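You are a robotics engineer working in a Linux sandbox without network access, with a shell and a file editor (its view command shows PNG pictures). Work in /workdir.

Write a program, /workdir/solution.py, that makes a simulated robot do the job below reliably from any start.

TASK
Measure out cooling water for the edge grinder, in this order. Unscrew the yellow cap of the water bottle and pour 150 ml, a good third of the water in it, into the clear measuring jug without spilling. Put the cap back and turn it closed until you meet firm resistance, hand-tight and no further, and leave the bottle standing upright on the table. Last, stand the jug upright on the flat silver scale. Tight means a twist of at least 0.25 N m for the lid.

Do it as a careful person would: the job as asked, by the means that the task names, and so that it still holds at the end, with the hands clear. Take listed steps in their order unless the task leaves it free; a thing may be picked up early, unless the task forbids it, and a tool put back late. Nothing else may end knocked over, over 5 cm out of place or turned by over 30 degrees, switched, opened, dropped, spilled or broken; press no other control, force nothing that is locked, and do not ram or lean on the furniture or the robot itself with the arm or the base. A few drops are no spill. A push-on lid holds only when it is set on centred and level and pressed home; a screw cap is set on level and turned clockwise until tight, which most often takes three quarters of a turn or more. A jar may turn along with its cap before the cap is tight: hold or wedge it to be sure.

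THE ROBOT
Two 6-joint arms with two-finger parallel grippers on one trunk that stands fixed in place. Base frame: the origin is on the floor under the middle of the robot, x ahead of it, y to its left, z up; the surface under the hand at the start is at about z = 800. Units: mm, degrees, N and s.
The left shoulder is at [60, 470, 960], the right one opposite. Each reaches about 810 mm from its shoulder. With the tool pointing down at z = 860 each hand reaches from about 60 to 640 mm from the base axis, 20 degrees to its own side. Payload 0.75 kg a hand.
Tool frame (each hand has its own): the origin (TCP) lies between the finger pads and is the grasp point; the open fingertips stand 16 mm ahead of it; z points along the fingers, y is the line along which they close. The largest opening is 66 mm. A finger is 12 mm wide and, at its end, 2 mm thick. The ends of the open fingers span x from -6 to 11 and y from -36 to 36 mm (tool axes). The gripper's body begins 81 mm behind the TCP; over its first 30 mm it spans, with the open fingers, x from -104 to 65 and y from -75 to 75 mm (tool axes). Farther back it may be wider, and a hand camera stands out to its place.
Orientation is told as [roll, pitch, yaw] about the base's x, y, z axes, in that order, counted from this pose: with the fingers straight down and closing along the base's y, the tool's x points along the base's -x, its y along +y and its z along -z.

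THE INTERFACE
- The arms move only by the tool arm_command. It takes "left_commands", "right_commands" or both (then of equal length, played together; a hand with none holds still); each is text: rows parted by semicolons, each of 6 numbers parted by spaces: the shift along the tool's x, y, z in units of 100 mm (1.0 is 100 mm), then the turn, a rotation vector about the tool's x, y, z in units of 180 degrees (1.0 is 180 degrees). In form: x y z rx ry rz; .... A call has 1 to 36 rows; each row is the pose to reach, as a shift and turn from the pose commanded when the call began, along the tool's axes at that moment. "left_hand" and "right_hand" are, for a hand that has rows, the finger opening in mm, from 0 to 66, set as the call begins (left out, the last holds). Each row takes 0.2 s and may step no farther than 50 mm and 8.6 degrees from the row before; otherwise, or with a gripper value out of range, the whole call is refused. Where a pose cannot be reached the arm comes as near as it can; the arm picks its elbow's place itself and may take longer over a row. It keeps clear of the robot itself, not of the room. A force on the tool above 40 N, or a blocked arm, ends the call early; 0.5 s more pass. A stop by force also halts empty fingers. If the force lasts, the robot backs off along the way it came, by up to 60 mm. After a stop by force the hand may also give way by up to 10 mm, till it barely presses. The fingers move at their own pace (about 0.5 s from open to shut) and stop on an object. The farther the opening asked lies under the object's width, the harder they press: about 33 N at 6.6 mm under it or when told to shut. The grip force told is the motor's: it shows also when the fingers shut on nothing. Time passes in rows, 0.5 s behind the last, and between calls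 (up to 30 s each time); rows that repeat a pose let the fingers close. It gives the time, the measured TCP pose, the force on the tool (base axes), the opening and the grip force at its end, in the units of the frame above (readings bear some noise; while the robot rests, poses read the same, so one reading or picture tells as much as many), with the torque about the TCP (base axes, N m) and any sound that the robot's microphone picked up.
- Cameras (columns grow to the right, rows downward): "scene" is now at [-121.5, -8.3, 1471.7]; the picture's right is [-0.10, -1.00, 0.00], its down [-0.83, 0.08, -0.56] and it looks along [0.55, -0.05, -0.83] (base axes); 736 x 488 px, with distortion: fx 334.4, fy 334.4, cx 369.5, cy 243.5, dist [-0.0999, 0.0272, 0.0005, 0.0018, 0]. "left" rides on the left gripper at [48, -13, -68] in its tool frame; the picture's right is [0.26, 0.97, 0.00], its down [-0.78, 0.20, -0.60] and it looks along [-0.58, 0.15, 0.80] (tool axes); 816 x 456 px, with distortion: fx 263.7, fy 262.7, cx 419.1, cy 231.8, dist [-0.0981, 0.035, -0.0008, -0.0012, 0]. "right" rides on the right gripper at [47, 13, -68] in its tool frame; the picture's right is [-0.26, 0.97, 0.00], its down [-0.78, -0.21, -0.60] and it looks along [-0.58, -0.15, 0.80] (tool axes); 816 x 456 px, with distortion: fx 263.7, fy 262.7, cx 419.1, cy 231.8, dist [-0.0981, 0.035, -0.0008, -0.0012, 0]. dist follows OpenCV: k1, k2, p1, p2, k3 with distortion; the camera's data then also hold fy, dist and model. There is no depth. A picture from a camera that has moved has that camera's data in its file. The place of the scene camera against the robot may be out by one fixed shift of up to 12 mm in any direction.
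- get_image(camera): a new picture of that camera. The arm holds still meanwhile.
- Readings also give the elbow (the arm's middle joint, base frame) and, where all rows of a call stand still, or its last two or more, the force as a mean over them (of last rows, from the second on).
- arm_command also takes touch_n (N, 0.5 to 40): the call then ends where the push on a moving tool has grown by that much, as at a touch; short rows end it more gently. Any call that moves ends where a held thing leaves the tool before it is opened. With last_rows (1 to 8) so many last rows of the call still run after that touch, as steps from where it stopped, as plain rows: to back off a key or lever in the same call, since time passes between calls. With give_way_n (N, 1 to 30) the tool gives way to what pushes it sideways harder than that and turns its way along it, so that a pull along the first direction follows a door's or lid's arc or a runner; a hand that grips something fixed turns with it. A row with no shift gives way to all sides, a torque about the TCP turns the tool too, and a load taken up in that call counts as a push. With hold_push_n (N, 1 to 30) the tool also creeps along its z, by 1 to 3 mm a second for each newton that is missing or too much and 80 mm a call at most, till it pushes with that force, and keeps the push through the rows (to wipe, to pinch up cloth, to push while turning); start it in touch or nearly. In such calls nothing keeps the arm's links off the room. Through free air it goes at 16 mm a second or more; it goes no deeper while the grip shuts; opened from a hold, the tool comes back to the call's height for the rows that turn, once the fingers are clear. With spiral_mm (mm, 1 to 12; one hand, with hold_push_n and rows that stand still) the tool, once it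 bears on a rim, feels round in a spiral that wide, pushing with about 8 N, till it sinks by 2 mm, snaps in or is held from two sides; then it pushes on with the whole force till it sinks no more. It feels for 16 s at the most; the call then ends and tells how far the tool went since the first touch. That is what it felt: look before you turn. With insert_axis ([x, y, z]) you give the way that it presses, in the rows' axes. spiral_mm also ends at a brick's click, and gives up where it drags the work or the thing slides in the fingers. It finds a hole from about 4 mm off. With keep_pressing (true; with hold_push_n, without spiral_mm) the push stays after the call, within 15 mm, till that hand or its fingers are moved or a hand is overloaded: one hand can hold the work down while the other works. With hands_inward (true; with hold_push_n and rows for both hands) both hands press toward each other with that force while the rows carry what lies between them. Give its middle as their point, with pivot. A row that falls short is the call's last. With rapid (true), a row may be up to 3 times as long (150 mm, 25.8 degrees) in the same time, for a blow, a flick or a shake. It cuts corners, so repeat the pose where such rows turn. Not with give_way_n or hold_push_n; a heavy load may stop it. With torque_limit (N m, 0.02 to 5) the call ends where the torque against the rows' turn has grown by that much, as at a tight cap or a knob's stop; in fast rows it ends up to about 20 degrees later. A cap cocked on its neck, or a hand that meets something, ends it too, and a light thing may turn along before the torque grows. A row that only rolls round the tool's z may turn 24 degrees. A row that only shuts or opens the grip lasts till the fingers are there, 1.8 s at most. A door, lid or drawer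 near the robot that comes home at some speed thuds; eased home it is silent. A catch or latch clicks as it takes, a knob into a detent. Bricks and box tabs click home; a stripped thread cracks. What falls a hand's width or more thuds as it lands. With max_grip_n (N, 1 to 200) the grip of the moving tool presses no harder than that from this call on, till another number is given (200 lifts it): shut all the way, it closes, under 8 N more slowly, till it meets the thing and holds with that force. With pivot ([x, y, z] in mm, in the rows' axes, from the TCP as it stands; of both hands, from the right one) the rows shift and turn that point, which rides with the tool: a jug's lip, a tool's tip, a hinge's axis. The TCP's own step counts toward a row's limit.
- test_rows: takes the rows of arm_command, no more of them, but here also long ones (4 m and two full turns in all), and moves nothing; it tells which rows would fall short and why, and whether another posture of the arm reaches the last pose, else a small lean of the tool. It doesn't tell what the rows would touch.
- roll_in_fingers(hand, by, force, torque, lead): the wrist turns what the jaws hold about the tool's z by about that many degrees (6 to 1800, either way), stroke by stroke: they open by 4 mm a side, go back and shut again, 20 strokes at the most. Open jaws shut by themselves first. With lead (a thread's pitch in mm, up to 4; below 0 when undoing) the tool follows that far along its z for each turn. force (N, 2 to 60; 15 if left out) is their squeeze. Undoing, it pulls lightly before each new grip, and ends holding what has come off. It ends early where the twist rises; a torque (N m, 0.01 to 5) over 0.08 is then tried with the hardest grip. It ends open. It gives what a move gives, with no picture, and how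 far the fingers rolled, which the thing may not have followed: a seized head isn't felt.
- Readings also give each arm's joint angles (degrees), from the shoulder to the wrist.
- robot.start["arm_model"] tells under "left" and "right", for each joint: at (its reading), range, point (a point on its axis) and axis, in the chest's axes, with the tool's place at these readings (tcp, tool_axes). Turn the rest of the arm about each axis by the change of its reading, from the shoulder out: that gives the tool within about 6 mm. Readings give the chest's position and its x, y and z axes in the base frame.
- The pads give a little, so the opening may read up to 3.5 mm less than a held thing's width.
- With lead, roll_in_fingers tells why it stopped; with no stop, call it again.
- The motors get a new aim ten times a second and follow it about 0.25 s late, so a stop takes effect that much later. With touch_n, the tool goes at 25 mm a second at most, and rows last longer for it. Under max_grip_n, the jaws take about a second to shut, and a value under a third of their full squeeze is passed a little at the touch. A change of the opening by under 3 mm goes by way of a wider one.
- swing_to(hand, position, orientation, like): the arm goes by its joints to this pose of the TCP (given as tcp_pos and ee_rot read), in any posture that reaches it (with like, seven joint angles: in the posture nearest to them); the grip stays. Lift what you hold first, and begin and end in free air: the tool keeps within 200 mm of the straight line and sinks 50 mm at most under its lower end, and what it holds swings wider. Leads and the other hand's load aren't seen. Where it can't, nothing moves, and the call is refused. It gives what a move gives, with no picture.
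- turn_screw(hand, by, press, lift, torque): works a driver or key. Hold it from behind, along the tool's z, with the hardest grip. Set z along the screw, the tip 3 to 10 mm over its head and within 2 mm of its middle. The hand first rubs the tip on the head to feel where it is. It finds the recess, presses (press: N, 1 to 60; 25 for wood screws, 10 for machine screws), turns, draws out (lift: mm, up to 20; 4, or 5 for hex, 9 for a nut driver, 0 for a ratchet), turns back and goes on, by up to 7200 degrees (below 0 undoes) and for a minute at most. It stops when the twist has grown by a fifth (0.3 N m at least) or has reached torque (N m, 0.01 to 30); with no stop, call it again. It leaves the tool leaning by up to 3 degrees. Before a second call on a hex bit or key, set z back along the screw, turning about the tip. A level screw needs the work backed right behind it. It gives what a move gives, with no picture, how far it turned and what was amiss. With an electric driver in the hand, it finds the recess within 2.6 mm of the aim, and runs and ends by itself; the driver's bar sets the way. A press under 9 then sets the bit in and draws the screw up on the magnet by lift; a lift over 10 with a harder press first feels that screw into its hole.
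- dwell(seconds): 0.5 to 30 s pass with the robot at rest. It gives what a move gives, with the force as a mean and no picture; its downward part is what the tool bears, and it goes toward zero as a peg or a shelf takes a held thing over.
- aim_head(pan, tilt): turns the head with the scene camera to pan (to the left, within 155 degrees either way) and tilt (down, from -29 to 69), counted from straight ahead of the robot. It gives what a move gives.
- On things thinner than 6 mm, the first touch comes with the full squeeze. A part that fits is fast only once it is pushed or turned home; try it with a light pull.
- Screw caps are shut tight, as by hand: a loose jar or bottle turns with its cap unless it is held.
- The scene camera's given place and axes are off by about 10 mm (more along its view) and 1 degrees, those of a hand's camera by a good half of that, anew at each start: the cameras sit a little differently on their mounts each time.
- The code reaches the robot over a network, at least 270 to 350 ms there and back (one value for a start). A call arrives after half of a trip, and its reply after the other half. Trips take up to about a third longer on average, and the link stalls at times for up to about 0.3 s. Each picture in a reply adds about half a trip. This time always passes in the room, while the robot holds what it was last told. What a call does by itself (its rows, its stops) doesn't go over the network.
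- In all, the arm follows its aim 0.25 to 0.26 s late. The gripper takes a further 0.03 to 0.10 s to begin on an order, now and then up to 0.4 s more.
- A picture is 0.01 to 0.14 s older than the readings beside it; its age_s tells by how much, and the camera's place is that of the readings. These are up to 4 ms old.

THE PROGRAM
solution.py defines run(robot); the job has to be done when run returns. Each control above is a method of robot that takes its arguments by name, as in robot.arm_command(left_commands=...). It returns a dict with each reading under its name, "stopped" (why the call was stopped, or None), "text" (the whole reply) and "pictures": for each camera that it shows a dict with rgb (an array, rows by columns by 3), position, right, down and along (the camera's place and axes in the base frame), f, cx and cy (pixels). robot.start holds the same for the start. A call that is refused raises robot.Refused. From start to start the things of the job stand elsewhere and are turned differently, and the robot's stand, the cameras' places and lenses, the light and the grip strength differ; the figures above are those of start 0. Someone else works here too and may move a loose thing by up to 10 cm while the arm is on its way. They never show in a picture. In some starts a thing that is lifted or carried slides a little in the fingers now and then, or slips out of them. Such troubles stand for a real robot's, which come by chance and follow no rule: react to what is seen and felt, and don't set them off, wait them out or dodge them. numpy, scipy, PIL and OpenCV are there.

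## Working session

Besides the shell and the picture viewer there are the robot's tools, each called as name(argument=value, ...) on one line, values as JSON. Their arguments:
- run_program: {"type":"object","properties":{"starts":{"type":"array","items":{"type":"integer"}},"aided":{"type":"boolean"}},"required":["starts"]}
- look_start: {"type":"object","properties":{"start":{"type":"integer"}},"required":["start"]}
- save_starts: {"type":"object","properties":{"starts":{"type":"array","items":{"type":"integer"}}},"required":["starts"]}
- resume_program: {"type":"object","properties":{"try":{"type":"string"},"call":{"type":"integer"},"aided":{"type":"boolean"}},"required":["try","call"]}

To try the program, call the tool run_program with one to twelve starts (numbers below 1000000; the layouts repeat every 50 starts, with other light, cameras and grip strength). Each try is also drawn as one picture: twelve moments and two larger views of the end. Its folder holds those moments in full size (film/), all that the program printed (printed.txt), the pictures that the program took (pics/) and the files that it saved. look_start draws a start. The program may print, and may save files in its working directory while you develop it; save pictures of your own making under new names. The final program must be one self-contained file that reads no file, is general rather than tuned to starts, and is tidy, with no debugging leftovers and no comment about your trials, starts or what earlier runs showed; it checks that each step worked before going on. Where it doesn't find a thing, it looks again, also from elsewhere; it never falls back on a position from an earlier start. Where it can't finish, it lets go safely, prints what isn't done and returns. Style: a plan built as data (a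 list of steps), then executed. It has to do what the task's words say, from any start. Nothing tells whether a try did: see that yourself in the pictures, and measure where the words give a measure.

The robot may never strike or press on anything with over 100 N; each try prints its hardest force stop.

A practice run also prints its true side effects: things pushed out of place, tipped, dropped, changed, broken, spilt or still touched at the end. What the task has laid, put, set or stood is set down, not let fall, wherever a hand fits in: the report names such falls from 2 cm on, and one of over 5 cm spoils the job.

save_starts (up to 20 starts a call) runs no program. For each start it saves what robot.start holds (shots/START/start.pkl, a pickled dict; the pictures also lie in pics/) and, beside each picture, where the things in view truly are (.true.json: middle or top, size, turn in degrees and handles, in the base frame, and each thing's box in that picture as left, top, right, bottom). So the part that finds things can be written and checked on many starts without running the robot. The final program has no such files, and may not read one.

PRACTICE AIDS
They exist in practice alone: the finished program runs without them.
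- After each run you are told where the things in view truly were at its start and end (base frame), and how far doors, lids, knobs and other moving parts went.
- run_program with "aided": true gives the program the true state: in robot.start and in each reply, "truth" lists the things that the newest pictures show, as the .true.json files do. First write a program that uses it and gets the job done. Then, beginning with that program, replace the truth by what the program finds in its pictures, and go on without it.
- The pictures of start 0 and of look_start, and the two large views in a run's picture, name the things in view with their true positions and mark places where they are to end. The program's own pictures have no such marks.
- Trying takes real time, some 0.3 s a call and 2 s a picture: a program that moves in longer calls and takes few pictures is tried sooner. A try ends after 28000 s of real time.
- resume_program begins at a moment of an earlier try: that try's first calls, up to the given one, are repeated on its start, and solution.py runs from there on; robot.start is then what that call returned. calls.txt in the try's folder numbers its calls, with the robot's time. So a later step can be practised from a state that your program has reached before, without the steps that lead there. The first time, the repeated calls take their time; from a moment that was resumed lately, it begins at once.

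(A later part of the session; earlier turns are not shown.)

View /workdir/dev/c1.png

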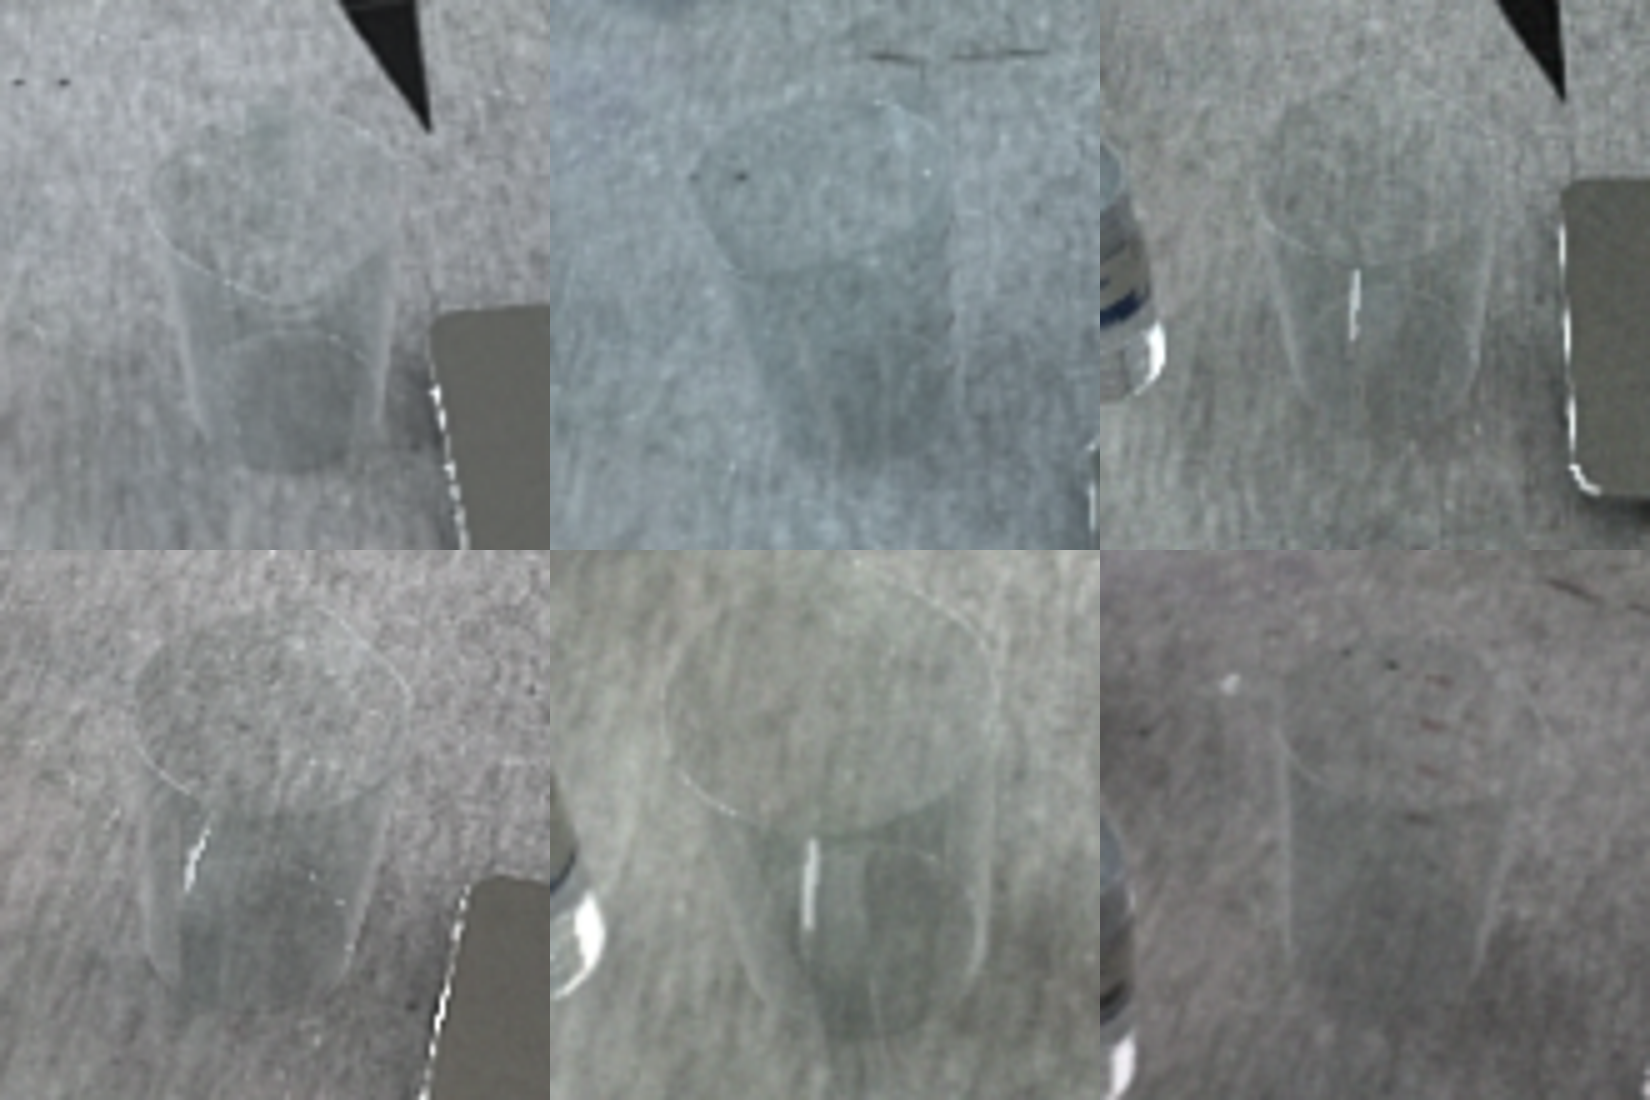

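View /workdir/dev/c2.png

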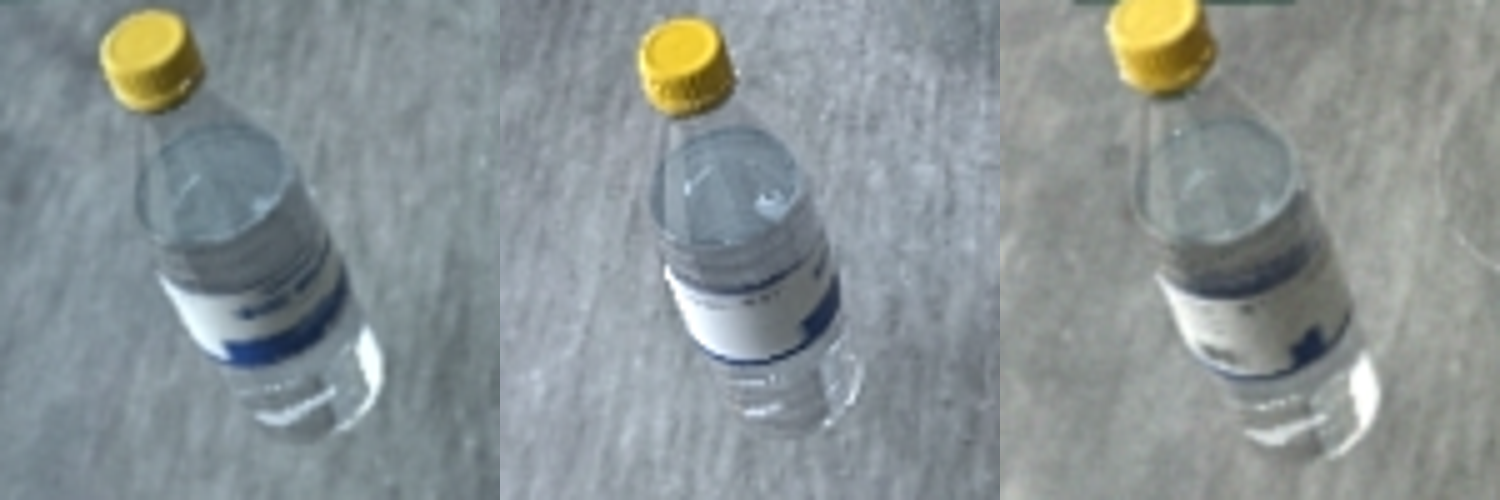

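```bash
cd /workdir; cat > dev/chroma.py <<'E'
import json,sys,numpy as np,cv2
from PIL import Image
ims=[]
for s in [0,1,2,3,4,8,13,19,15]:
    im=np.asarray(Image.open(f'shots/{s}/pics/000_scene.png').convert('RGB')).astype(np.float32)
    T={t['name']:t for t in json.load(open(f'shots/{s}/pics/000_scene.true.json'))['things']}
    b=T['measuring jug']['box']; cx=(b[0]+b[2])//2; cy=(b[1]+b[3])//2
    L=np.log(cv2.GaussianBlur(im,(0,0),1.0)+4)
    g=L[...,1]-0.6*L[...,0]-0.4*L[...,2]
    c=g[cy-80:cy+80,cx-100:cx+100]
    c=np.clip((c-np.median(c))/0.05*128+100,0,255).astype(np.uint8)
    ims.append(cv2.resize(c,None,fx=2.5,fy=2.5,interpolation=cv2.INTER_CUBIC))
cv2.imwrite('dev/c1.png',np.vstack([np.hstack(ims[i*3:i*3+3]) for i in range(3)]))
E
python3 dev/chroma.py
```

```text
(no output)
```

View /workdir/dev/c1.png

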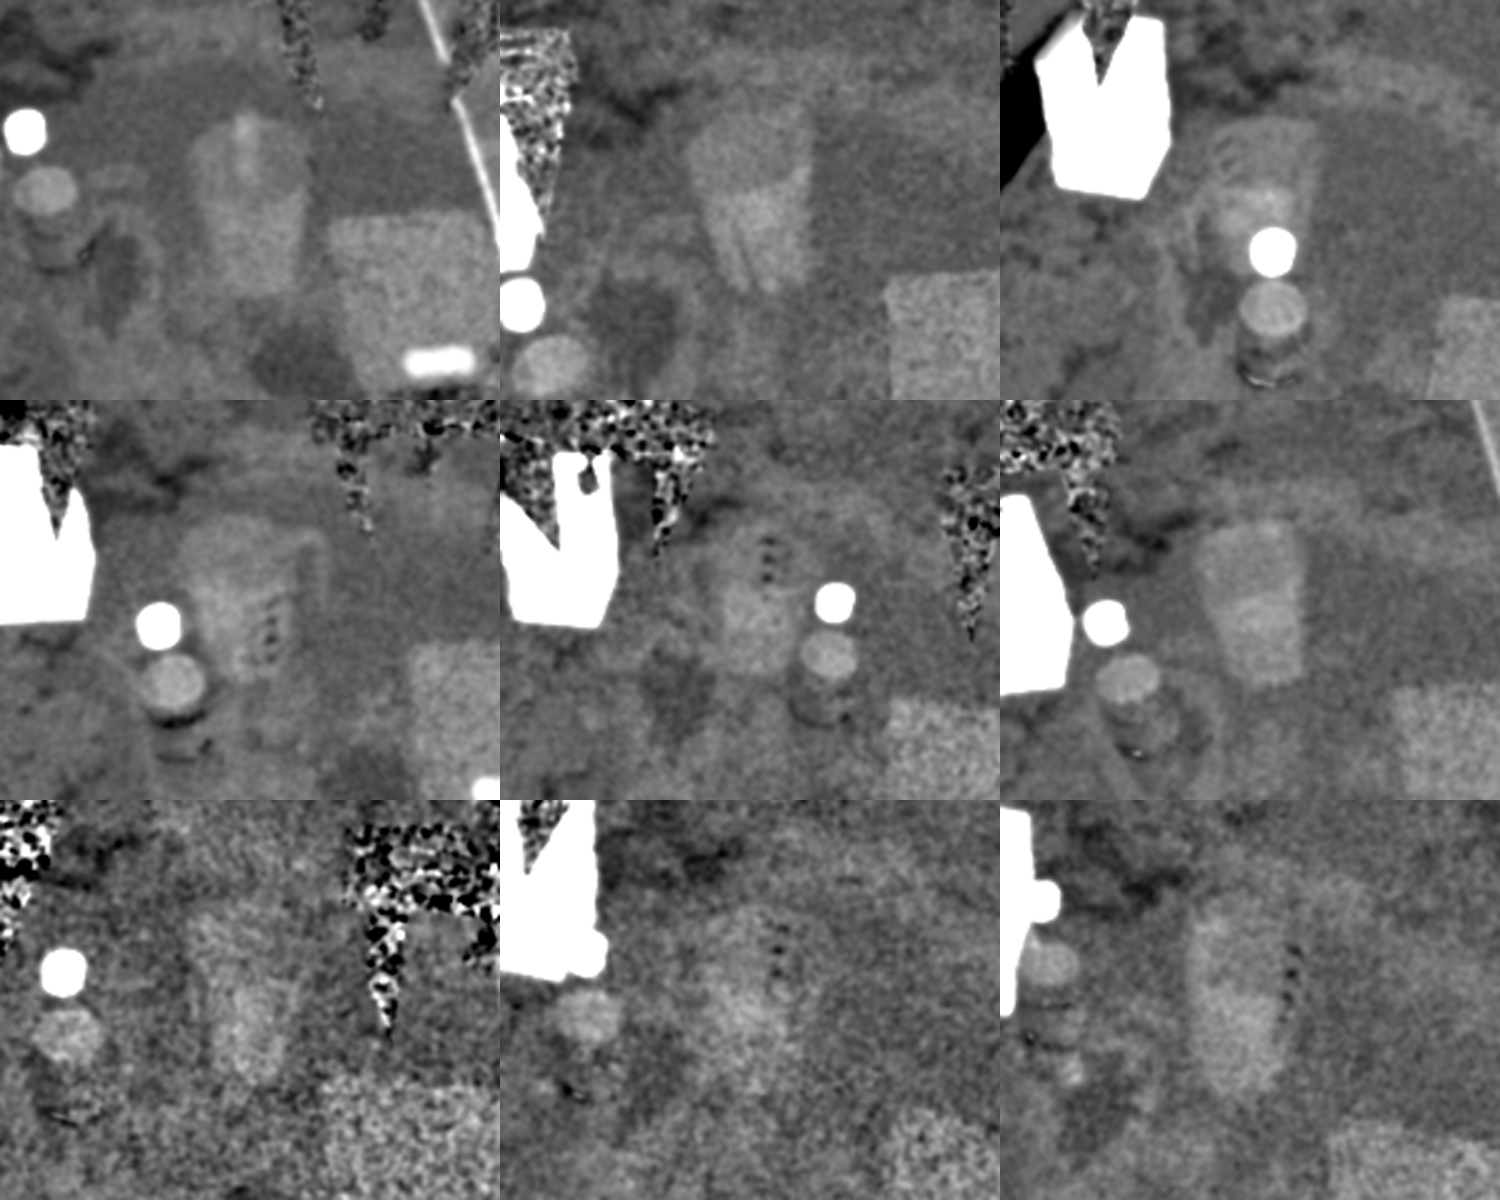

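```bash
cd /workdir; cat > dev/x0.py <<'E'
import numpy as np, pickle, time
from scipy.spatial.transform import Rotation as Rot
R0=np.diag([-1.,1,-1])
def rpy(R): return Rot.from_matrix(R@R0.T).as_euler('xyz',degrees=True).tolist()
def mat(e): return Rot.from_euler('xyz',e,degrees=True).as_matrix()@R0
def frame(z,x):
    z=np.array(z,float); z/=np.linalg.norm(z); x=np.array(x,float); x=x-z*(x@z); x/=np.linalg.norm(x)
    return np.column_stack([x,np.cross(z,x),z])
def show(tag,r):
    print('##',tag,'stopped',r['stopped'],'pics',list(r.get('pictures',{})),'keys',[k for k in r if not k.startswith(('left','right'))]); print(r['text'])
def run(robot):
    T={t['name']:t for t in robot.start['truth']} if isinstance(robot.start['truth'],list) else robot.start['truth']
    print({k:v for k,v in T.items() if 'squa' not in k})
    b=np.array(T['water bottle']['centre']); j=np.array(T['measuring jug']['centre'])
    def sw(h,p,R):
        try:
            r=robot.swing_to(hand=h,position=[float(v) for v in p],orientation=rpy(R)); print('swing',h,np.round(p),np.round(rpy(R),1),'->',r[h+'_tcp_pos'],r[h+'_ee_rot'],r[h+'_joint angles'],r[h+'_contact_force'],r['clock'],r['stopped']); return r
        except robot.Refused as e: print('refused',e)
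    r=sw('right',[300,-400,1160],R0); show('swing',r)
    r=robot.arm_command(left_commands='0 0.3 0 0 0 0; 0 0.6 0 0 0 0; 0 0.9 0 0 0 0; 0 1.2 0 0 0 0; 0 1.2 0 0 0 0; 0 1.2 0 0 0 0'); show('cmd',r)
    r=robot.test_rows(left_commands='0 0 0 0 0 0; -5 0 0 0 0 0'); print(r)
    r=robot.aim_head(pan=5,tilt=45); show('head',r)
    r=robot.get_image(camera='scene'); show('img',r)
    d=b[:2]-np.array([60,470]); d/=np.linalg.norm(d); d=np.append(d,0)
    for back,z,pitch in [(130,960,30),(100,920,20),(60,905,10)]:
        zz=d*np.cos(np.radians(pitch))+np.array([0,0,-np.sin(np.radians(pitch))])
        sw('left',np.array([b[0],b[1],z])-d*back,frame(zz,[0,0,1]))
        robot.get_image(camera='left')
    robot.get_image(camera='scene')
    d=j[:2]-np.array([60,-470]); d/=np.linalg.norm(d); d=np.append(d,0)
    for back,z,pitch in [(0,1050,55),(0,990,55),(100,960,10),(120,930,-20)]:
        zz=d*np.cos(np.radians(pitch))+np.array([0,0,-np.sin(np.radians(pitch))])
        sw('right',np.array([j[0],j[1],z])-d*back if pitch>0 else np.array([j[0],j[1],z])-d*back,frame(zz if pitch>0 else d,[0,0,1]))
        robot.get_image(camera='right')
    robot.get_image(camera='scene')
E
cp dev/x0.py solution.py
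```

```text
(no output)
```

run_program(starts=[0], aided=true)

```text
start 0: the program ran to its end; ended at 17 s after 21 calls; force stops 0; side effects: none; picture: runs/002_start0/film.png
truly, at the start (base frame, mm): water bottle middle [448.0, 159.0, 906.0], turned 11.0 degrees; measuring jug middle [475.0, -30.0, 872.0], turned 0.0 degrees; bench scale pan top [408.0, -190.0, 818.0], turned -90.0 degrees; lid middle [448.0, 159.0, 1010.0], turned 10.0 degrees; bench scale tare button middle [304.0, -245.0, 819.0], slid to -0.0 (shut 0.0, open 2.0); bench scale middle [390.0, -190.0, 809.0], turned -90.0 degrees; top square of the stack middle [625.0, 316.0, 973.0], turned -89.0 degrees; stacked glass square middle [627.0, 315.0, 968.0], turned -90.0 degrees; stacked glass square middle [624.0, 317.0, 963.0], turned -90.0 degrees; stacked glass square middle [624.0, 316.0, 958.0], turned -90.0 degrees; stacked glass square middle [624.0, 314.0, 953.0], turned -89.0 degrees; stacked glass square middle [624.0, 315.0, 948.0], turned -89.0 degrees; stacked glass square middle [624.0, 316.0, 943.0], turned -89.0 degrees; stacked glass square middle [622.0, 315.0, 938.0], turned -89.0 degrees; stacked glass square middle [623.0, 316.0, 933.0], turned -89.0 degrees; tenth square from the top of the stack middle [623.0, 316.0, 928.0], turned -89.0 degrees
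truly, at the end (base frame, mm): water bottle middle [448.0, 159.0, 906.0], turned 11.0 degrees; measuring jug middle [475.0, -30.0, 872.0], turned 0.0 degrees; bench scale pan top [408.0, -190.0, 818.0], turned -90.0 degrees; lid middle [448.0, 159.0, 1010.0], turned 10.0 degrees; stacked glass square middle [622.0, 315.0, 938.0], turned -89.0 degrees; stacked glass square middle [622.0, 315.0, 923.0], turned -89.0 degrees; stacked glass square middle [624.0, 314.0, 953.0], turned -89.0 degrees; stacked glass square middle [623.0, 316.0, 933.0], turned -89.0 degrees; stacked glass square middle [624.0, 315.0, 948.0], turned -89.0 degrees; stacked glass square middle [621.0, 316.0, 919.0], turned -88.0 degrees; stacked glass square middle [624.0, 317.0, 963.0], turned -90.0 degrees; stacked glass square middle [624.0, 316.0, 943.0], turned -89.0 degrees; stacked glass square middle [624.0, 316.0, 958.0], turned -90.0 degrees; tenth square from the top of the stack middle [623.0, 316.0, 928.0], turned -89.0 degrees; stacked glass square middle [622.0, 316.0, 914.0], turned -90.0 degrees; stacked glass square middle [620.0, 316.0, 904.0], turned -89.0 degrees
truly, parts that move: bench scale tare button slides from 0 (shut) to 2 (open) mm: -0 at the start, -0 to -0 on the way, -0 at the end
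.0], 'size': [109.0, 109.0, 5.0], 'yaw': -90.0, 'tilt': 1, 'foot_top_z': [955.0, 961.0]}, {'name': 'single glass square', 'centre': [258.0, -517.0, 802.0], 'size': [109.0, 109.0, 5.0], 'yaw': -83.0, 'tilt': 0, 'foot_top_z': [800.0, 805.0]}, {'name': 'stacked glass square', 'centre': [624.0, 314.0, 953.0], 'size': [109.0, 109.0, 5.0], 'yaw': -89.0, 'tilt': 1, 'foot_top_z': [950.0, 956.0]}, {'name': 'stacked glass square', 'centre': [624.0, 315.0, 948.0], 'size': [109.0, 109.0, 5.0], 'yaw': -89.0, 'tilt': 1, 'foot_top_z': [945.0, 951.0]}, {'name': 'stacked glass square', 'centre': [624.0, 316.0, 943.0], 'size': [109.0, 109.0, 5.0], 'yaw': -89.0, 'tilt': 1, 'foot_top_z': [940.0, 946.0]}, {'name': 'stacked glass square', 'centre': [622.0, 315.0, 938.0], 'size': [109.0, 109.0, 5.0], 'yaw': -89.0, 'tilt': 1, 'foot_top_z': [935.0, 941.0]}], 'pictures': {}}
## head stopped None pics [] keys ['stopped', 'text', 'clock', 'chest position', 'chest axes', 'head pan, tilt', 'truth', 'pictures']
clock: 5.8
left_tcp_pos: [306.8, 300.8, 1150.7]
left_ee_rot: [0.8, 1.1, 0.1]
left_contact_force: [9.7, -7.7, 9.2]
left_moment: [0.24, 0.26, 0.03]
left_gripper_width: 66.0
left_finger_force: 0.0
left_joint angles: [34.5, -8.2, 0.0, 81.7, 0.0, 107.9, 34.5]
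left_elbow: [73.0, 460.9, 1265.1]
right_tcp_pos: [303.2, -398.0, 1154.1]
right_ee_rot: [-0.3, 1.3, 0.2]
right_contact_force: [9.4, 3.2, 8.0]
right_moment: [-0.07, 0.35, 0.01]
right_gripper_width: 66.0
right_finger_force: 0.0
right_joint angles: [16.4, -16.5, 0.0, 89.2, 0.1, 108.7, 16.2]
right_elbow: [32.8, -478.0, 1265.0]
chest position: [0.1, -0.1, 960.1]
chest axes: [[1.0, 0.0, 0.0], [0.0, 1.0, 0.0], [0.0, 0.0, 1.0]]
head pan, tilt: [4.9, 45.0]
## img stopped None pics ['scene'] keys ['stopped', 'text', 'taken', 'truth', 'pictures']
taken
swing left [347. 240. 960.] [  0.   60.  141.3] -> [345.8, 239.1, 951.6] [-0.7, 58.3, 141.0] [39.5, -14.6, 0.0, 148.7, 5.1, -12.5, 175.2] [10.4, -7.2, -2.8] 9.7 None
refused it found no way there; nothing moved
refused it found no way there; nothing moved
refused it found no way there; nothing moved
refused it found no way there; nothing moved
refused it found no way there; nothing moved
solution.py:33: UserWarning: Gimbal lock detected. Setting third angle to zero since it is not possible to uniquely determine all angles.
  sw('right',np.array([j[0],j[1],z])-d*back if pitch>0 else np.array([j[0],j[1],z])-d*back,frame(zz if pitch>0 else d,[0,0,1]))
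refused it found no way there; nothing moved
```

```bash
cd /workdir; ls runs/002_start0 runs/002_start0/*/; cat runs/002_start0/calls.txt | cut -c1-250; grep -v "^left_\|^right_\|^chest" runs/002_start0/printed.txt | cut -c1-700 | head -30
```

```text
runs/002_start0:
calls.txt
film
film.png
pics
printed.txt
solution.py

runs/002_start0/film/:
00_0s.png
01_6s.png
02_6s.png
03_6s.png
04_6s.png
05_12s.png
06_12s.png
07_13s.png
08_13s.png
09_17s.png
10_17s.png
11_17s.png

runs/002_start0/pics/:
000_left.json
000_left.png
000_right.json
000_right.png
000_scene.json
000_scene.png
006_scene.json
006_scene.png
008_left.json
008_left.png
010_left.json
010_left.png
013_left.json
013_left.png
014_scene.json
014_scene.png
016_right.json
016_right.png
018_right.json
018_right.png
020_right.json
020_right.png
022_right.json
022_right.png
023_scene.json
023_scene.png
1 1.8 s swing_to
2 3.9 s arm_command
3 4.3 s test_rows
4 5.8 s aim_head
5 6.1 s get_image
6 9.7 s swing_to
7 10.1 s get_image
8 11.1 s get_image
9 12.1 s get_image
10 12.7 s get_image
11 13.6 s get_image
12 14.5 s get_image
13 15.4 s get_image
14 16.4 s get_image
15 17.0 s get_image
{'water bottle': {'name': 'water bottle', 'centre': [448.0, 159.0, 906.0], 'size': [64.0, 64.0, 213.0], 'yaw': 11.0, 'tilt': 0, 'foot_top_z': [800.0, 1013.0]}, 'measuring jug': {'name': 'measuring jug', 'centre': [475.0, -30.0, 872.0], 'size': [173.0, 120.0, 145.0], 'yaw': 0.0, 'tilt': 0, 'foot_top_z': [800.0, 945.0], 'handles': [[555.0, -30.0, 880.0]]}, 'bench scale pan': {'name': 'bench scale pan', 'top': [408.0, -190.0, 818.0], 'size': [146.0, 140.0], 'yaw': -90.0}, 'lid': {'name': 'lid', 'centre': [448.0, 159.0, 1010.0], 'size': [32.0, 32.0, 13.0], 'yaw': 10.0, 'tilt': 0, 'foot_top_z': [1003.0, 1016.0]}, 'bench scale tare button': {'name':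 'bench scale tare button', 'centre': [304.0, -24
swing right [ 300 -400 1160] [0. 0. 0.] -> [304.0, -397.4, 1154.7] [-0.3, 1.3, 0.2] [16.6, -16.3, 0.0, 88.9, 0.1, 108.8, 16.3] [11.9, 4.8, 10.7] 1.8 None
## swing stopped None pics [] keys ['stopped', 'text', 'clock', 'chest position', 'chest axes', 'head pan, tilt', 'truth', 'pictures']
clock: 1.8
head pan, tilt: [-5.5, 56.1]
## cmd stopped None pics [] keys ['stopped', 'text', 'clock', 'chest position', 'chest axes', 'head pan, tilt', 'truth', 'pictures']
clock: 3.9
left joints allow a turn about the tool's z of: [210.0, -140.0]
head pan, tilt: [-5.5, 56.1]
{'stopped': None, 'text': 'left hand would fall short: row 2 (row 2: joint 5 at its end (1 is at the shoulder); short by 315.0 mm and 0.0 degrees; no clear posture reaches the last pose from here)', 'left hand would fall short': 'row 2 (row 2: joint 5 at its end (1 is at the shoulder); short by 315.0 mm and 0.0 degrees; no clear posture reaches the last pose from here)', 'truth': [{'name': 'water bottle', 'centre': [448.0, 159.0, 906.0], 'size': [64.0, 64.0, 213.0], 'yaw': 11.0, 'tilt': 0, 'foot_top_z': [800.0, 1013.0]}, {'name': 'measuring jug', 'centre': [475.0, -30.0, 872.0], 'size': [173.0, 120.0, 145.0], 'yaw': 0.0, 'tilt': 0, 'foot_top_z': [800.0, 945.0], 'handles': [[555.0, -30.0, 880
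## head stopped None pics [] keys ['stopped', 'text', 'clock', 'chest position', 'chest axes', 'head pan, tilt', 'truth', 'pictures']
clock: 5.8
head pan, tilt: [4.9, 45.0]
## img stopped None pics ['scene'] keys ['stopped', 'text', 'taken', 'truth', 'pictures']
taken
swing left [347. 240. 960.] [  0.   60.  141.3] -> [345.8, 239.1, 951.6] [-0.7, 58.3, 141.0] [39.5, -14.6, 0.0, 148.7, 5.1, -12.5, 175.2] [10.4, -7.2, -2.8] 9.7 None
refused it found no way there; nothing moved
refused it found no way there; nothing moved
refused it found no way there; nothing moved
refused it found no way there; nothing moved
refused it found no way there; nothing moved
solution.py:33: UserWarning: Gimbal lock detected. Setting third angle to zero since it is not possible to uniquely determine all angles.
  sw('right',np.array([j[0],j[1],z])-d*back if pitch>0 else np.array([j[0],j[1],z])-d*back,frame(zz if pitch>0 else d,[0,0,1]))
refused it found no way there; nothing moved
```

View /workdir/runs/002_start0/film.png

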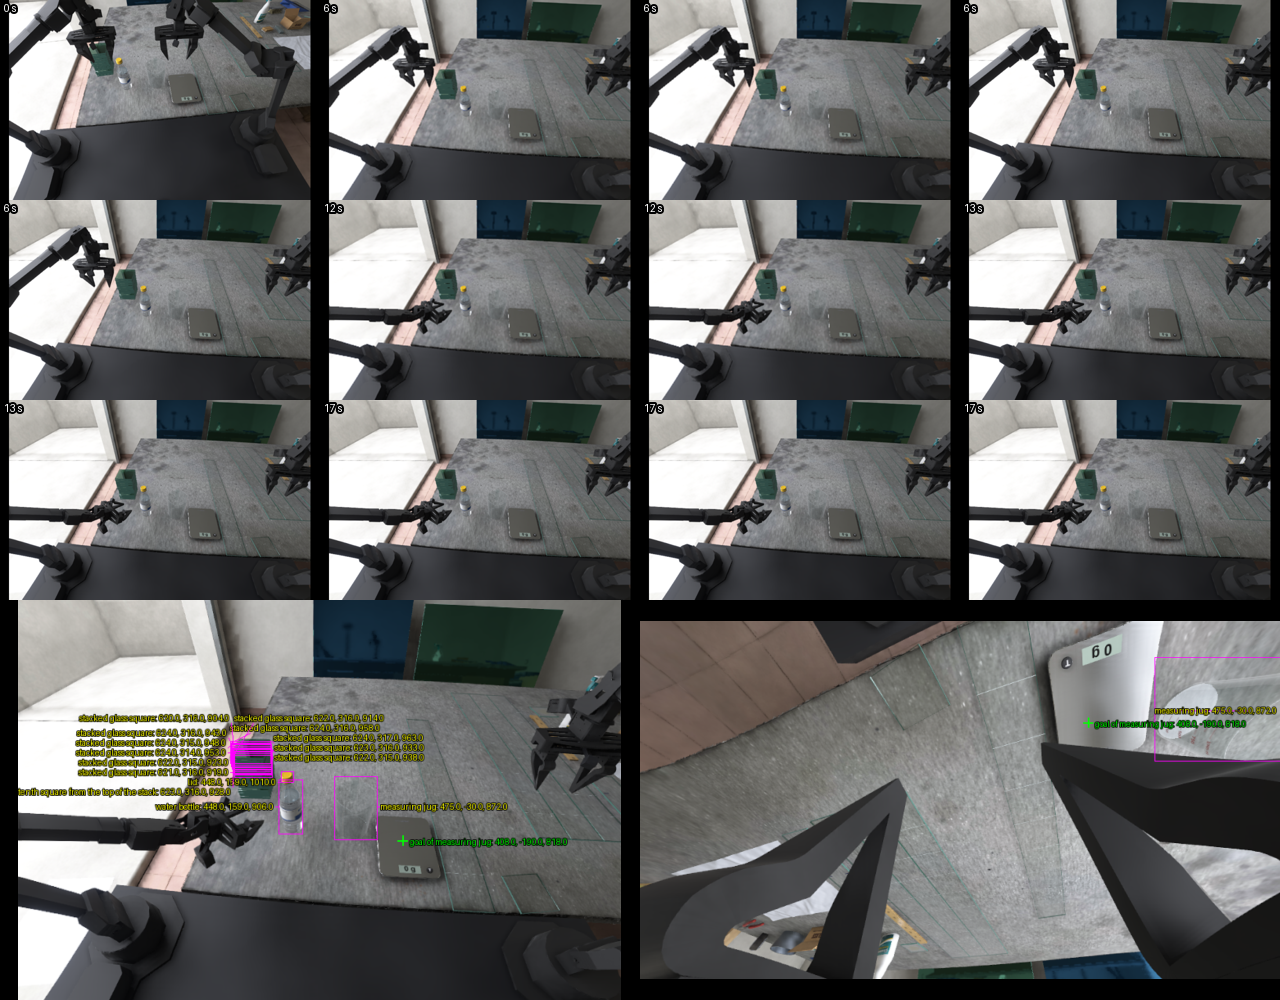

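```bash
cd /workdir; cat > dev/k0.py <<'E'
import pickle,numpy as np
from scipy.spatial.transform import Rotation as Rot
np.set_printoptions(precision=3,suppress=True)
for s in [0,1,7]:
  st=pickle.load(open(f'shots/{s}/start.pkl','rb'))
  for h in ['left','right']:
    m=st['arm_model'][h]; R=np.eye(3); t=np.zeros(3)
    print(s,h)
    for i in range(7):
        a=np.array(m['axis'][i]); p=np.array(m['point'][i])
        if not a.any(): continue
        a/=np.linalg.norm(a)
        if s==0 or i in(3,5): print('  ',i,R@p+t,R@a)
        Ri=Rot.from_rotvec(a*np.radians(-m['at'][i])).as_matrix()
        t=t+R@(p-Ri@p); R=R@Ri
    print('   tcp',R@np.array(m['tcp'])+t,(R@np.array(m['tool_axes']).T).T.round(3).tolist())
E
python3 dev/k0.py
```

```text
0 left
   0 [ 60. 470. -48.] [ 0.  0. -1.]
   1 [ 60. 470.   0.] [0. 1. 0.]
   3 [119.553 470.014 300.011] [ 0.  1. -0.]
   4 [119.598 469.997 499.962] [-0. -0. -1.]
   5 [119.595 470.065 600.015] [ 0.  1. -0.]
   6 [119.574 470.038 704.822] [-0. -0. -1.]
   tcp [119.561 470.087 799.729] [[1.0, -0.001, 0.001], [0.001, 1.0, -0.0], [-0.001, 0.0, 1.0]]
0 right
   0 [  60.  -470.   -48.1] [0. 0. 1.]
   1 [  60. -470.   -0.] [-0.  1.  0.]
   3 [ 119.594 -470.012  300.044] [-0.  1.  0.]
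   4 [ 119.627 -470.036  499.967] [0. 0. 1.]
   5 [ 119.653 -469.979  599.944] [-0.  1. -0.]
   6 [ 119.676 -469.996  704.653] [0. 0. 1.]
   tcp [ 119.639 -469.913  799.659] [[1.0, 0.001, 0.001], [-0.001, 1.0, -0.0], [-0.001, 0.0, 1.0]]
1 left
   3 [119.537 470.016 299.972] [0. 1. 0.]
   5 [119.548 470.008 599.997] [0. 1. 0.]
   tcp [119.435 469.94  799.703] [[1.0, -0.001, 0.001], [0.001, 1.0, 0.0], [-0.001, -0.0, 1.0]]
1 right
   3 [ 119.507 -470.04   300.007] [-0.  1.  0.]
   5 [ 119.54  -469.956  599.982] [0. 1. 0.]
   tcp [ 119.395 -469.983  799.684] [[1.0, 0.001, 0.001], [-0.001, 1.0, 0.0], [-0.001, -0.0, 1.0]]
7 left
   3 [119.545 470.036 299.968] [-0.  1.  0.]
   5 [119.511 470.028 599.915] [-0.  1.  0.]
   tcp [119.37  470.005 799.627] [[1.0, -0.001, 0.001], [0.001, 1.0, -0.0], [-0.001, 0.0, 1.0]]
7 right
   3 [ 119.518 -470.037  300.01 ] [ 0.  1. -0.]
   5 [ 119.61  -469.977  599.969] [ 0.  1. -0.]
   tcp [ 119.499 -470.051  799.684] [[1.0, 0.001, 0.001], [-0.001, 1.0, 0.0], [-0.001, -0.0, 1.0]]
```

View /workdir/runs/002_start0/pics/008_left.png

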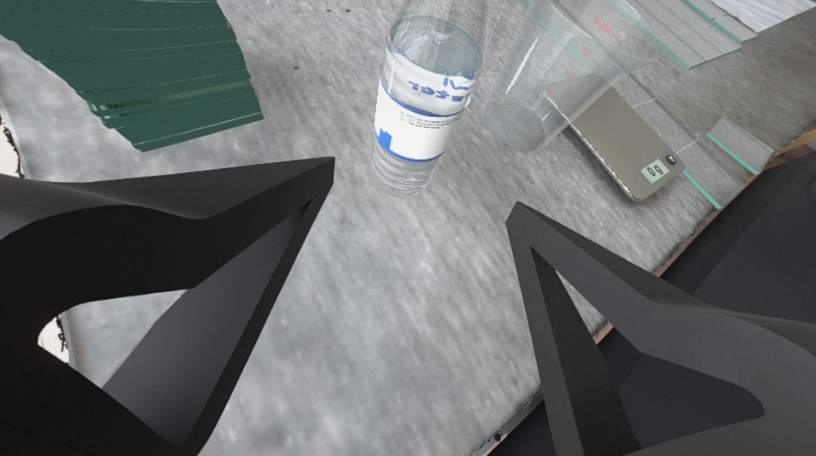

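```bash
cd /workdir; cat > dev/lib0.py <<'E'
import numpy as np, pickle, time, cv2
from scipy.spatial.transform import Rotation as Rot
np.set_printoptions(precision=1,suppress=True,linewidth=200)
R0=np.diag([-1.,1,-1]); UP=np.array([0,0,1.])
def rpy(R): return Rot.from_matrix(R@R0.T).as_euler('xyz',degrees=True).tolist()
def mat(e): return Rot.from_euler('xyz',e,degrees=True).as_matrix()@R0
def unit(v): v=np.asarray(v,float); return v/np.linalg.norm(v)
def rv(v): return Rot.from_rotvec(v,degrees=True).as_matrix()
def lg(R): return Rot.from_matrix(R).as_rotvec(degrees=True)
def Rz(a): return rv([0,0,a])
def Ry(a): return rv([0,a,0])
def tool(head,dip,roll=0): return Rz(head)@Ry(90+dip)@Rz(roll)
SG={'left':-1,'right':1}; SH={'left':np.array([60,470,960.]),'right':np.array([60,-470,960.])}
LO=np.array([-175,-104,2,-175,-105,-175.]); HI=np.array([175,70,178,175,126,175.])
L1=np.hypot(59.55,300); A1=np.degrees(np.arctan2(59.55,300)); L2=300; L3=199.7
def fk(h,q,full=False):
    s=SG[h]; A=Rz(s*q[0]); B=A@Ry(q[1]); e=SH[h]+B@[59.55,0,300]; C=B@Ry(q[2]); w=e+C@[0,0,L2]
    D=C@Rz(s*q[3]); E=D@Ry(q[4]); R=E@Rz(s*q[5]); p=w+R@[0,0,L3]
    if full: return p,R,[SH[h],SH[h],e,w,w,w],[s*UP,A[:,1],A[:,1],s*C[:,2],D[:,1],s*R[:,2]]
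    return p,R
def jac(h,q):
    p,R,P,A=fk(h,q,True); return np.array([np.r_[np.cross(a,p-o)/1000,a] for o,a in zip(P,A)]).T
def ik(h,p,R,near=None):
    s=SG[h]; w=p-R[:,2]*L3-SH[h]; yaw=np.degrees(np.arctan2(w[1],w[0])); r=np.hypot(w[0],w[1]); d=np.hypot(r,w[2])
    if d>L1+L2-.1: return None
    a=np.degrees(np.arccos((L1*L1+d*d-L2*L2)/(2*L1*d))); b=np.degrees(np.arccos((L1*L1+L2*L2-d*d)/(2*L1*L2)))
    q1=np.degrees(np.arctan2(r,w[2]))-a-A1; q2=180-b+A1
    M=(Rz(yaw)@Ry(q1+q2)).T@R; out=[]
    for g in (1,-1):
        q=np.array([s*yaw,q1,q2,s*np.degrees(np.arctan2(g*M[1,2],g*M[0,2])),g*np.degrees(np.arccos(np.clip(M[2,2],-1,1))),s*np.degrees(np.arctan2(g*M[2,1],-g*M[2,0]))])
        out.append(q)
    ref=np.zeros(6) if near is None else near
    return min(out,key=lambda q:abs(q[3]-ref[3])+(0 if near is None else abs(q[4]-ref[4])+abs(q[5]-ref[5])))
LOG=[]
class Rig:
    def __init__(s,robot):
        s.r=robot; s.last=dict(robot.start); s.aim={h:(s.pos(h)+[0,0,8],s.rot(h)) for h in SG}; s.truth={}; s.note(robot.start)
    def note(s,r):
        for t in r.get('truth',[]): s.truth[t['name']]=t
    def call(s,name,**kw):
        r=getattr(s.r,name)(**kw); s.last.update(r); s.note(r); s.reply=r
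        LOG.append(dict(name=name,kw=kw,r={k:v for k,v in r.items() if k not in('scene','left','right')},state={k:v for k,v in s.last.items() if k.startswith(('left_','right_','clock'))},aim=dict(s.aim)))
        ex=[l for l in r['text'].split('\n') if not l.startswith(('left_','right_','chest','head','clock','taken')) and 'joints allow' not in l]
        if ex: print('   >',name,s.last['clock'],ex)
        return r
    def pos(s,h): return np.array(s.last[h+'_tcp_pos'])
    def rot(s,h): return mat(s.last[h+'_ee_rot'])
    def q(s,h): return np.delete(np.array(s.last[h+'_joint angles']),2)
    def tell(s,h,tag=''):
        p,R=s.aim[h]; print(tag,h,'t',s.last['clock'],'pos',s.pos(h),'err',s.pos(h)-p,lg(s.rot(h)@R.T),'q',s.q(h),'F',s.last[h+'_contact_force'],s.last[h+'_moment'],'w',s.last[h+'_gripper_width'],s.last[h+'_finger_force'])
    def swing(s,h,p,R,q=None):
        q=ik(h,np.array(p,float),R) if q is None else q
        old=s.aim[h]; s.aim[h]=(np.array(p,float),R)
        try: return s.call('swing_to',hand=h,position=[float(v) for v in p],orientation=rpy(R),like=np.insert(q,2,0).tolist())
        except s.r.Refused as e: print('REFUSED',e,q); s.aim[h]=old
    def rows(s,h,poses,grip=None,**kw):
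        for i in range(0,len(poses),36):
            p0,Ra=s.aim[h]; ch=poses[i:i+36]
            txt='; '.join(' '.join('%.5f'%v for v in np.r_[Ra.T@(p-p0)/100,lg(Ra.T@R)/180]) for p,R in ch)
            a={h+'_commands':txt}
            if grip is not None: a[h+'_hand']=grip
            s.aim[h]=ch[-1]; r=s.call('arm_command',**a,**kw)
            if r['stopped']: break
        return r
    def line(s,h,p,R=None,mm=25,deg=6,hold=0,**kw):
        p0,Ra=s.aim[h]; R=Ra if R is None else R; w=lg(Ra.T@R); p=np.array(p,float)
        n=int(max(1,np.ceil(np.linalg.norm(p-p0)/mm),np.ceil(np.linalg.norm(w)/deg)))
        return s.rows(h,[(p0+(p-p0)*k/n,Ra@rv(w*k/n)) for k in range(1,n+1)]+[(p,R)]*hold,**kw)
    def pic(s,c): return s.call('get_image',camera=c)['pictures'][c]
def run(robot):
    g=Rig(robot)
    try: main(g)
    finally: pickle.dump(LOG,open('log.pkl','wb'))
E
cat > dev/x1.py <<'E'
def main(g):
    b=np.array(g.truth['water bottle']['centre']); j=np.array(g.truth['measuring jug']['centre'])
    g.swing('right',[300,-400,1160],R0); g.swing('left',[300,330,1160],R0)
    g.call('aim_head',pan=5,tilt=45); g.pic('scene')
    for h,o,views in [('left',b,[(60,1080,70),(110,1000,53),(110,940,53),(100,900,40),(70,920,20),(60,915,0)]),('right',j,[(150,1060,80),(150,1000,70),(170,940,53),(130,900,53),(120,930,20)])]:
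        d=o-SH[h]; d[2]=0; d=unit(d); hd=np.degrees(np.arctan2(d[1],d[0]))
        for back,z,dip in views:
            g.line(h,np.array([o[0],o[1],z])-d*back,tool(hd,dip),hold=1); g.tell(h); g.pic(h)
        g.pic('scene')
        for k in range(3): g.call('dwell',seconds=10); g.tell(h)
E
cat dev/lib0.py dev/x1.py > solution.py
```

```text
(no output)
```

run_program(starts=[9], aided=true)

```text
start 9: the program ran to its end; ended at 98 s after 34 calls; force stops 0; side effects: none; picture: runs/003_start9/film.png
truly, at the start (base frame, mm): water bottle middle [505.0, 205.0, 906.0], turned 167.0 degrees; measuring jug middle [475.0, 20.0, 872.0], turned 0.0 degrees; bench scale pan top [408.0, -140.0, 818.0], turned -90.0 degrees; lid middle [505.0, 205.0, 1010.0], turned 166.0 degrees; single glass square middle [258.0, -467.0, 802.0], turned -83.0 degrees; first square of the single glass strip middle [252.0, -297.0, 802.0], turned -91.0 degrees; second square of the single glass strip middle [361.0, -299.0, 802.0], turned -91.0 degrees; top square of the stack middle [625.0, 366.0, 973.0], turned -89.0 degrees; stacked glass square middle [627.0, 365.0, 968.0], turned -90.0 degrees; stacked glass square middle [624.0, 367.0, 963.0], turned -90.0 degrees; stacked glass square middle [624.0, 366.0, 958.0], turned -90.0 degrees; stacked glass square middle [624.0, 364.0, 953.0], turned -89.0 degrees; stacked glass square middle [624.0, 365.0, 948.0], turned -89.0 degrees; stacked glass square middle [624.0, 366.0, 943.0], turned -89.0 degrees; stacked glass square middle [622.0, 365.0, 938.0], turned -89.0 degrees; stacked glass square middle [623.0, 366.0, 933.0], turned -89.0 degrees
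truly, at the end (base frame, mm): water bottle middle [505.0, 205.0, 906.0], turned 167.0 degrees; measuring jug middle [540.0, 7.0, 872.0], turned -1.0 degrees; lid middle [505.0, 205.0, 1010.0], turned 166.0 degrees; bench scale middle [390.0, -140.0, 809.0], turned -90.0 degrees; bench scale tare button middle [304.0, -195.0, 819.0], slid to -0.0 (shut 0.0, open 2.0); stacked glass square middle [620.0, 365.0, 899.0], turned -89.0 degrees; stacked glass square middle [620.0, 366.0, 904.0], turned -89.0 degrees; stacked glass square middle [620.0, 366.0, 889.0], turned -89.0 degrees; stacked glass square middle [621.0, 365.0, 894.0], turned -89.0 degrees; stacked glass square middle [622.0, 365.0, 909.0], turned -90.0 degrees; stacked glass square middle [622.0, 365.0, 923.0], turned -89.0 degrees; stacked glass square middle [621.0, 366.0, 919.0], turned -88.0 degrees; stacked glass square middle [622.0, 366.0, 914.0], turned -90.0 degrees; stacked glass square middle [622.0, 365.0, 938.0], turned -89.0 degrees; tenth square from the top of the stack middle [623.0, 366.0, 928.0], turned -89.0 degrees; stacked glass square middle [623.0, 366.0, 933.0], turned -89.0 degrees
truly, parts that move: bench scale tare button slides from 0 (shut) to 2 (open) mm: -0 at the start, -0 to -0 on the way, -0 at the end
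, 0.27, -0.03] w 65.9 0.0
 left t 11.5 pos [410.6 260.3 939.8] err [ 0.1 -1.  -0.2] [ 0.2  0.3 -0. ] q [ 30.9  -4.1 127.1  -0.2  20.3   0.2] F [1.9, -1.2, 7.6] [0.26, 0.31, -0.03] w 65.9 0.0
 left t 13.6 pos [418.9 256.  898.2] err [-0.2 -0.2 -1.8] [0.2 0.5 0.3] q [ 30.9   2.4 137.3   1.7  -9.1  -1.4] F [3.8, -2.2, 7.5] [0.17, 0.36, 0.03] w 65.9 0.1
 left t 15.9 pos [444.6 240.2 918.3] err [-0.3 -0.6 -1.7] [0.1 0.4 0.2] q [ 31.    9.4 139.9   0.5 -38.9  -0.2] F [2.6, -3.0, 7.5] [0.19, 0.35, 0.08] w 65.9 0.1
 left t 18.1 pos [450.  236.9 908.7] err [-3.4  1.2 -6.3] [0.6 1.  0.1] q [ 31.   25.7 140.7   0.3 -75.   -0.1] F [-7.9, 3.8, 7.8] [0.15, 0.35, 0.02] w 65.9 0.1
 left t 29.9 pos [451.5 236.3 909.7] err [-1.9  0.6 -5.3] [0.4 0.8 0.1] q [ 30.9  25.8 140.3   0.2 -75.2  -0.1] F [-3.7, 1.3, 5.7] [0.04, 0.19, 0.07] w 65.9 0.1
 left t 40.7 pos [452.  236.2 909.5] err [-1.4  0.5 -5.5] [0.4 0.7 0.1] q [ 30.9  25.9 140.2   0.2 -75.3  -0.1] F [-1.6, 0.7, 3.5] [0.01, 0.11, 0.01] w 65.9 0.0
 left t 51.5 pos [452.3 236.1 909.2] err [-1.1  0.4 -5.8] [0.4 0.7 0.1] q [ 30.9  26.  140.1   0.2 -75.3  -0.1] F [-1.6, -0.2, 3.3] [-0.01, 0.06, 0.0] w 65.9 0.1
 right t 55.3 pos [ 377.3  -96.6 1052.1] err [-0.8 -2.1 -7.9] [-1.1  0.7 -0.4] q [49.7 20.6 63.7 -0.2 87.   0.2] F [-13.2, -17.5, -9.4] [-0.09, 0.13, -0.05] w 65.9 0.0
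 right t 57.5 pos [378.3 -94.5 979.6] err [  0.2  -0.  -20.4] [-2.2  1.7  0. ] q [49.8 15.9 85.9 -0.1 60.9  0. ] F [13.8, 17.1, 3.2] [-0.34, 0.33, -0.01] w 65.9 0.1
 right t 59.7 pos [ 363.2 -112.2  921.2] err [ -1.9  -2.5 -18.8] [-2.1  1.4  0.3] q [ 49.8   8.5 114.1  -0.2  22.9  -0.2] F [10.6, 13.7, -1.5] [-0.4, 0.28, 0.02] w 65.9 0.1
 right t 61.8 pos [387.1 -84.  892.2] err [-3.9 -4.8 -7.8] [-1.1  1.  -0.1] q [ 49.7  17.2 108.3   0.   19.1   0. ] F [-11.3, -10.2, 2.5] [-0.4, 0.27, 0.04] w 65.9 0.0
 right t 64.5 pos [396.7 -72.  927.5] err [-0.7 -0.4 -2.5] [-0.5  0.3  0.2] q [ 49.7  16.9 123.7  -0.3 -29.9   0.1] F [2.7, 5.0, 6.9] [-0.31, 0.3, -0.09] w 65.9 0.1
 right t 76.1 pos [395.7 -73.1 924.6] err [-1.7 -1.5 -5.4] [-0.8  0.5  0.3] q [ 49.7  17.  124.   -0.4 -30.1   0.1] F [-1.8, 0.4, 3.7] [-0.15, 0.17, -0.06] w 65.9 0.2
 right t 87.0 pos [395.9 -73.4 923.8] err [-1.5 -1.8 -6.2] [-0.8  0.6  0.3] q [ 49.7  17.1 124.1  -0.5 -30.2   0.2] F [-0.6, -0.8, 2.8] [-0.06, 0.07, -0.01] w 65.9 0.1
 right t 97.7 pos [395.7 -73.5 922.8] err [-1.7 -1.9 -7.2] [-0.9  0.6  0.3] q [ 49.7  17.2 124.1  -0.5 -30.2   0.2] F [-0.9, -0.7, 2.1] [-0.05, 0.02, -0.04] w 65.9 0.0
```

```bash
cd /workdir; cat > dev/mont.py <<'E'
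import sys,cv2,numpy as np
# mont.py cols scale [x0,y0,x1,y1] files...
cols=int(sys.argv[1]); sc=float(sys.argv[2]); a=sys.argv[3:]; box=None
if ',' in a[0]: box=[int(v) for v in a.pop(0).split(',')]
ims=[]
for f in a:
    im=cv2.imread(f)
    if box: im=im[box[1]:box[3],box[0]:box[2]]
    im=cv2.resize(im,None,fx=sc,fy=sc,interpolation=cv2.INTER_CUBIC if sc>1 else cv2.INTER_AREA)
    p=f.split('/'); cv2.putText(im,(p[-3] if len(p)>2 else '')+' '+p[-1][:-4],(3,13),0,0.45,(0,0,255),1); ims.append(im)
H=max(i.shape[0] for i in ims); W=max(i.shape[1] for i in ims); rows=(len(ims)+cols-1)//cols
M=np.zeros((rows*H,cols*W,3),np.uint8)
for k,im in enumerate(ims): M[k//cols*H:k//cols*H+im.shape[0],k%cols*W:k%cols*W+im.shape[1]]=im
cv2.imwrite('dev/m.png',M)
E
ls runs/003_start9/pics/*.png | xargs -n1 basename | tr '\n' ' '; python3 dev/mont.py 2 1 $(ls runs/003_start9/pics/*left.png | tail -n +2); cp dev/m.png dev/m1.png; python3 dev/mont.py 2 1 $(ls runs/003_start9/pics/*right.png | tail -n +2) $(ls runs/003_start9/pics/*scene.png | tail -n 1)
```

```text
000_left.png 000_right.png 000_scene.png 004_scene.png 006_left.png 009_left.png 011_left.png 013_left.png 016_left.png 018_left.png 019_scene.png 027_right.png 030_right.png 032_right.png 034_right.png 037_right.png 038_scene.png 
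```

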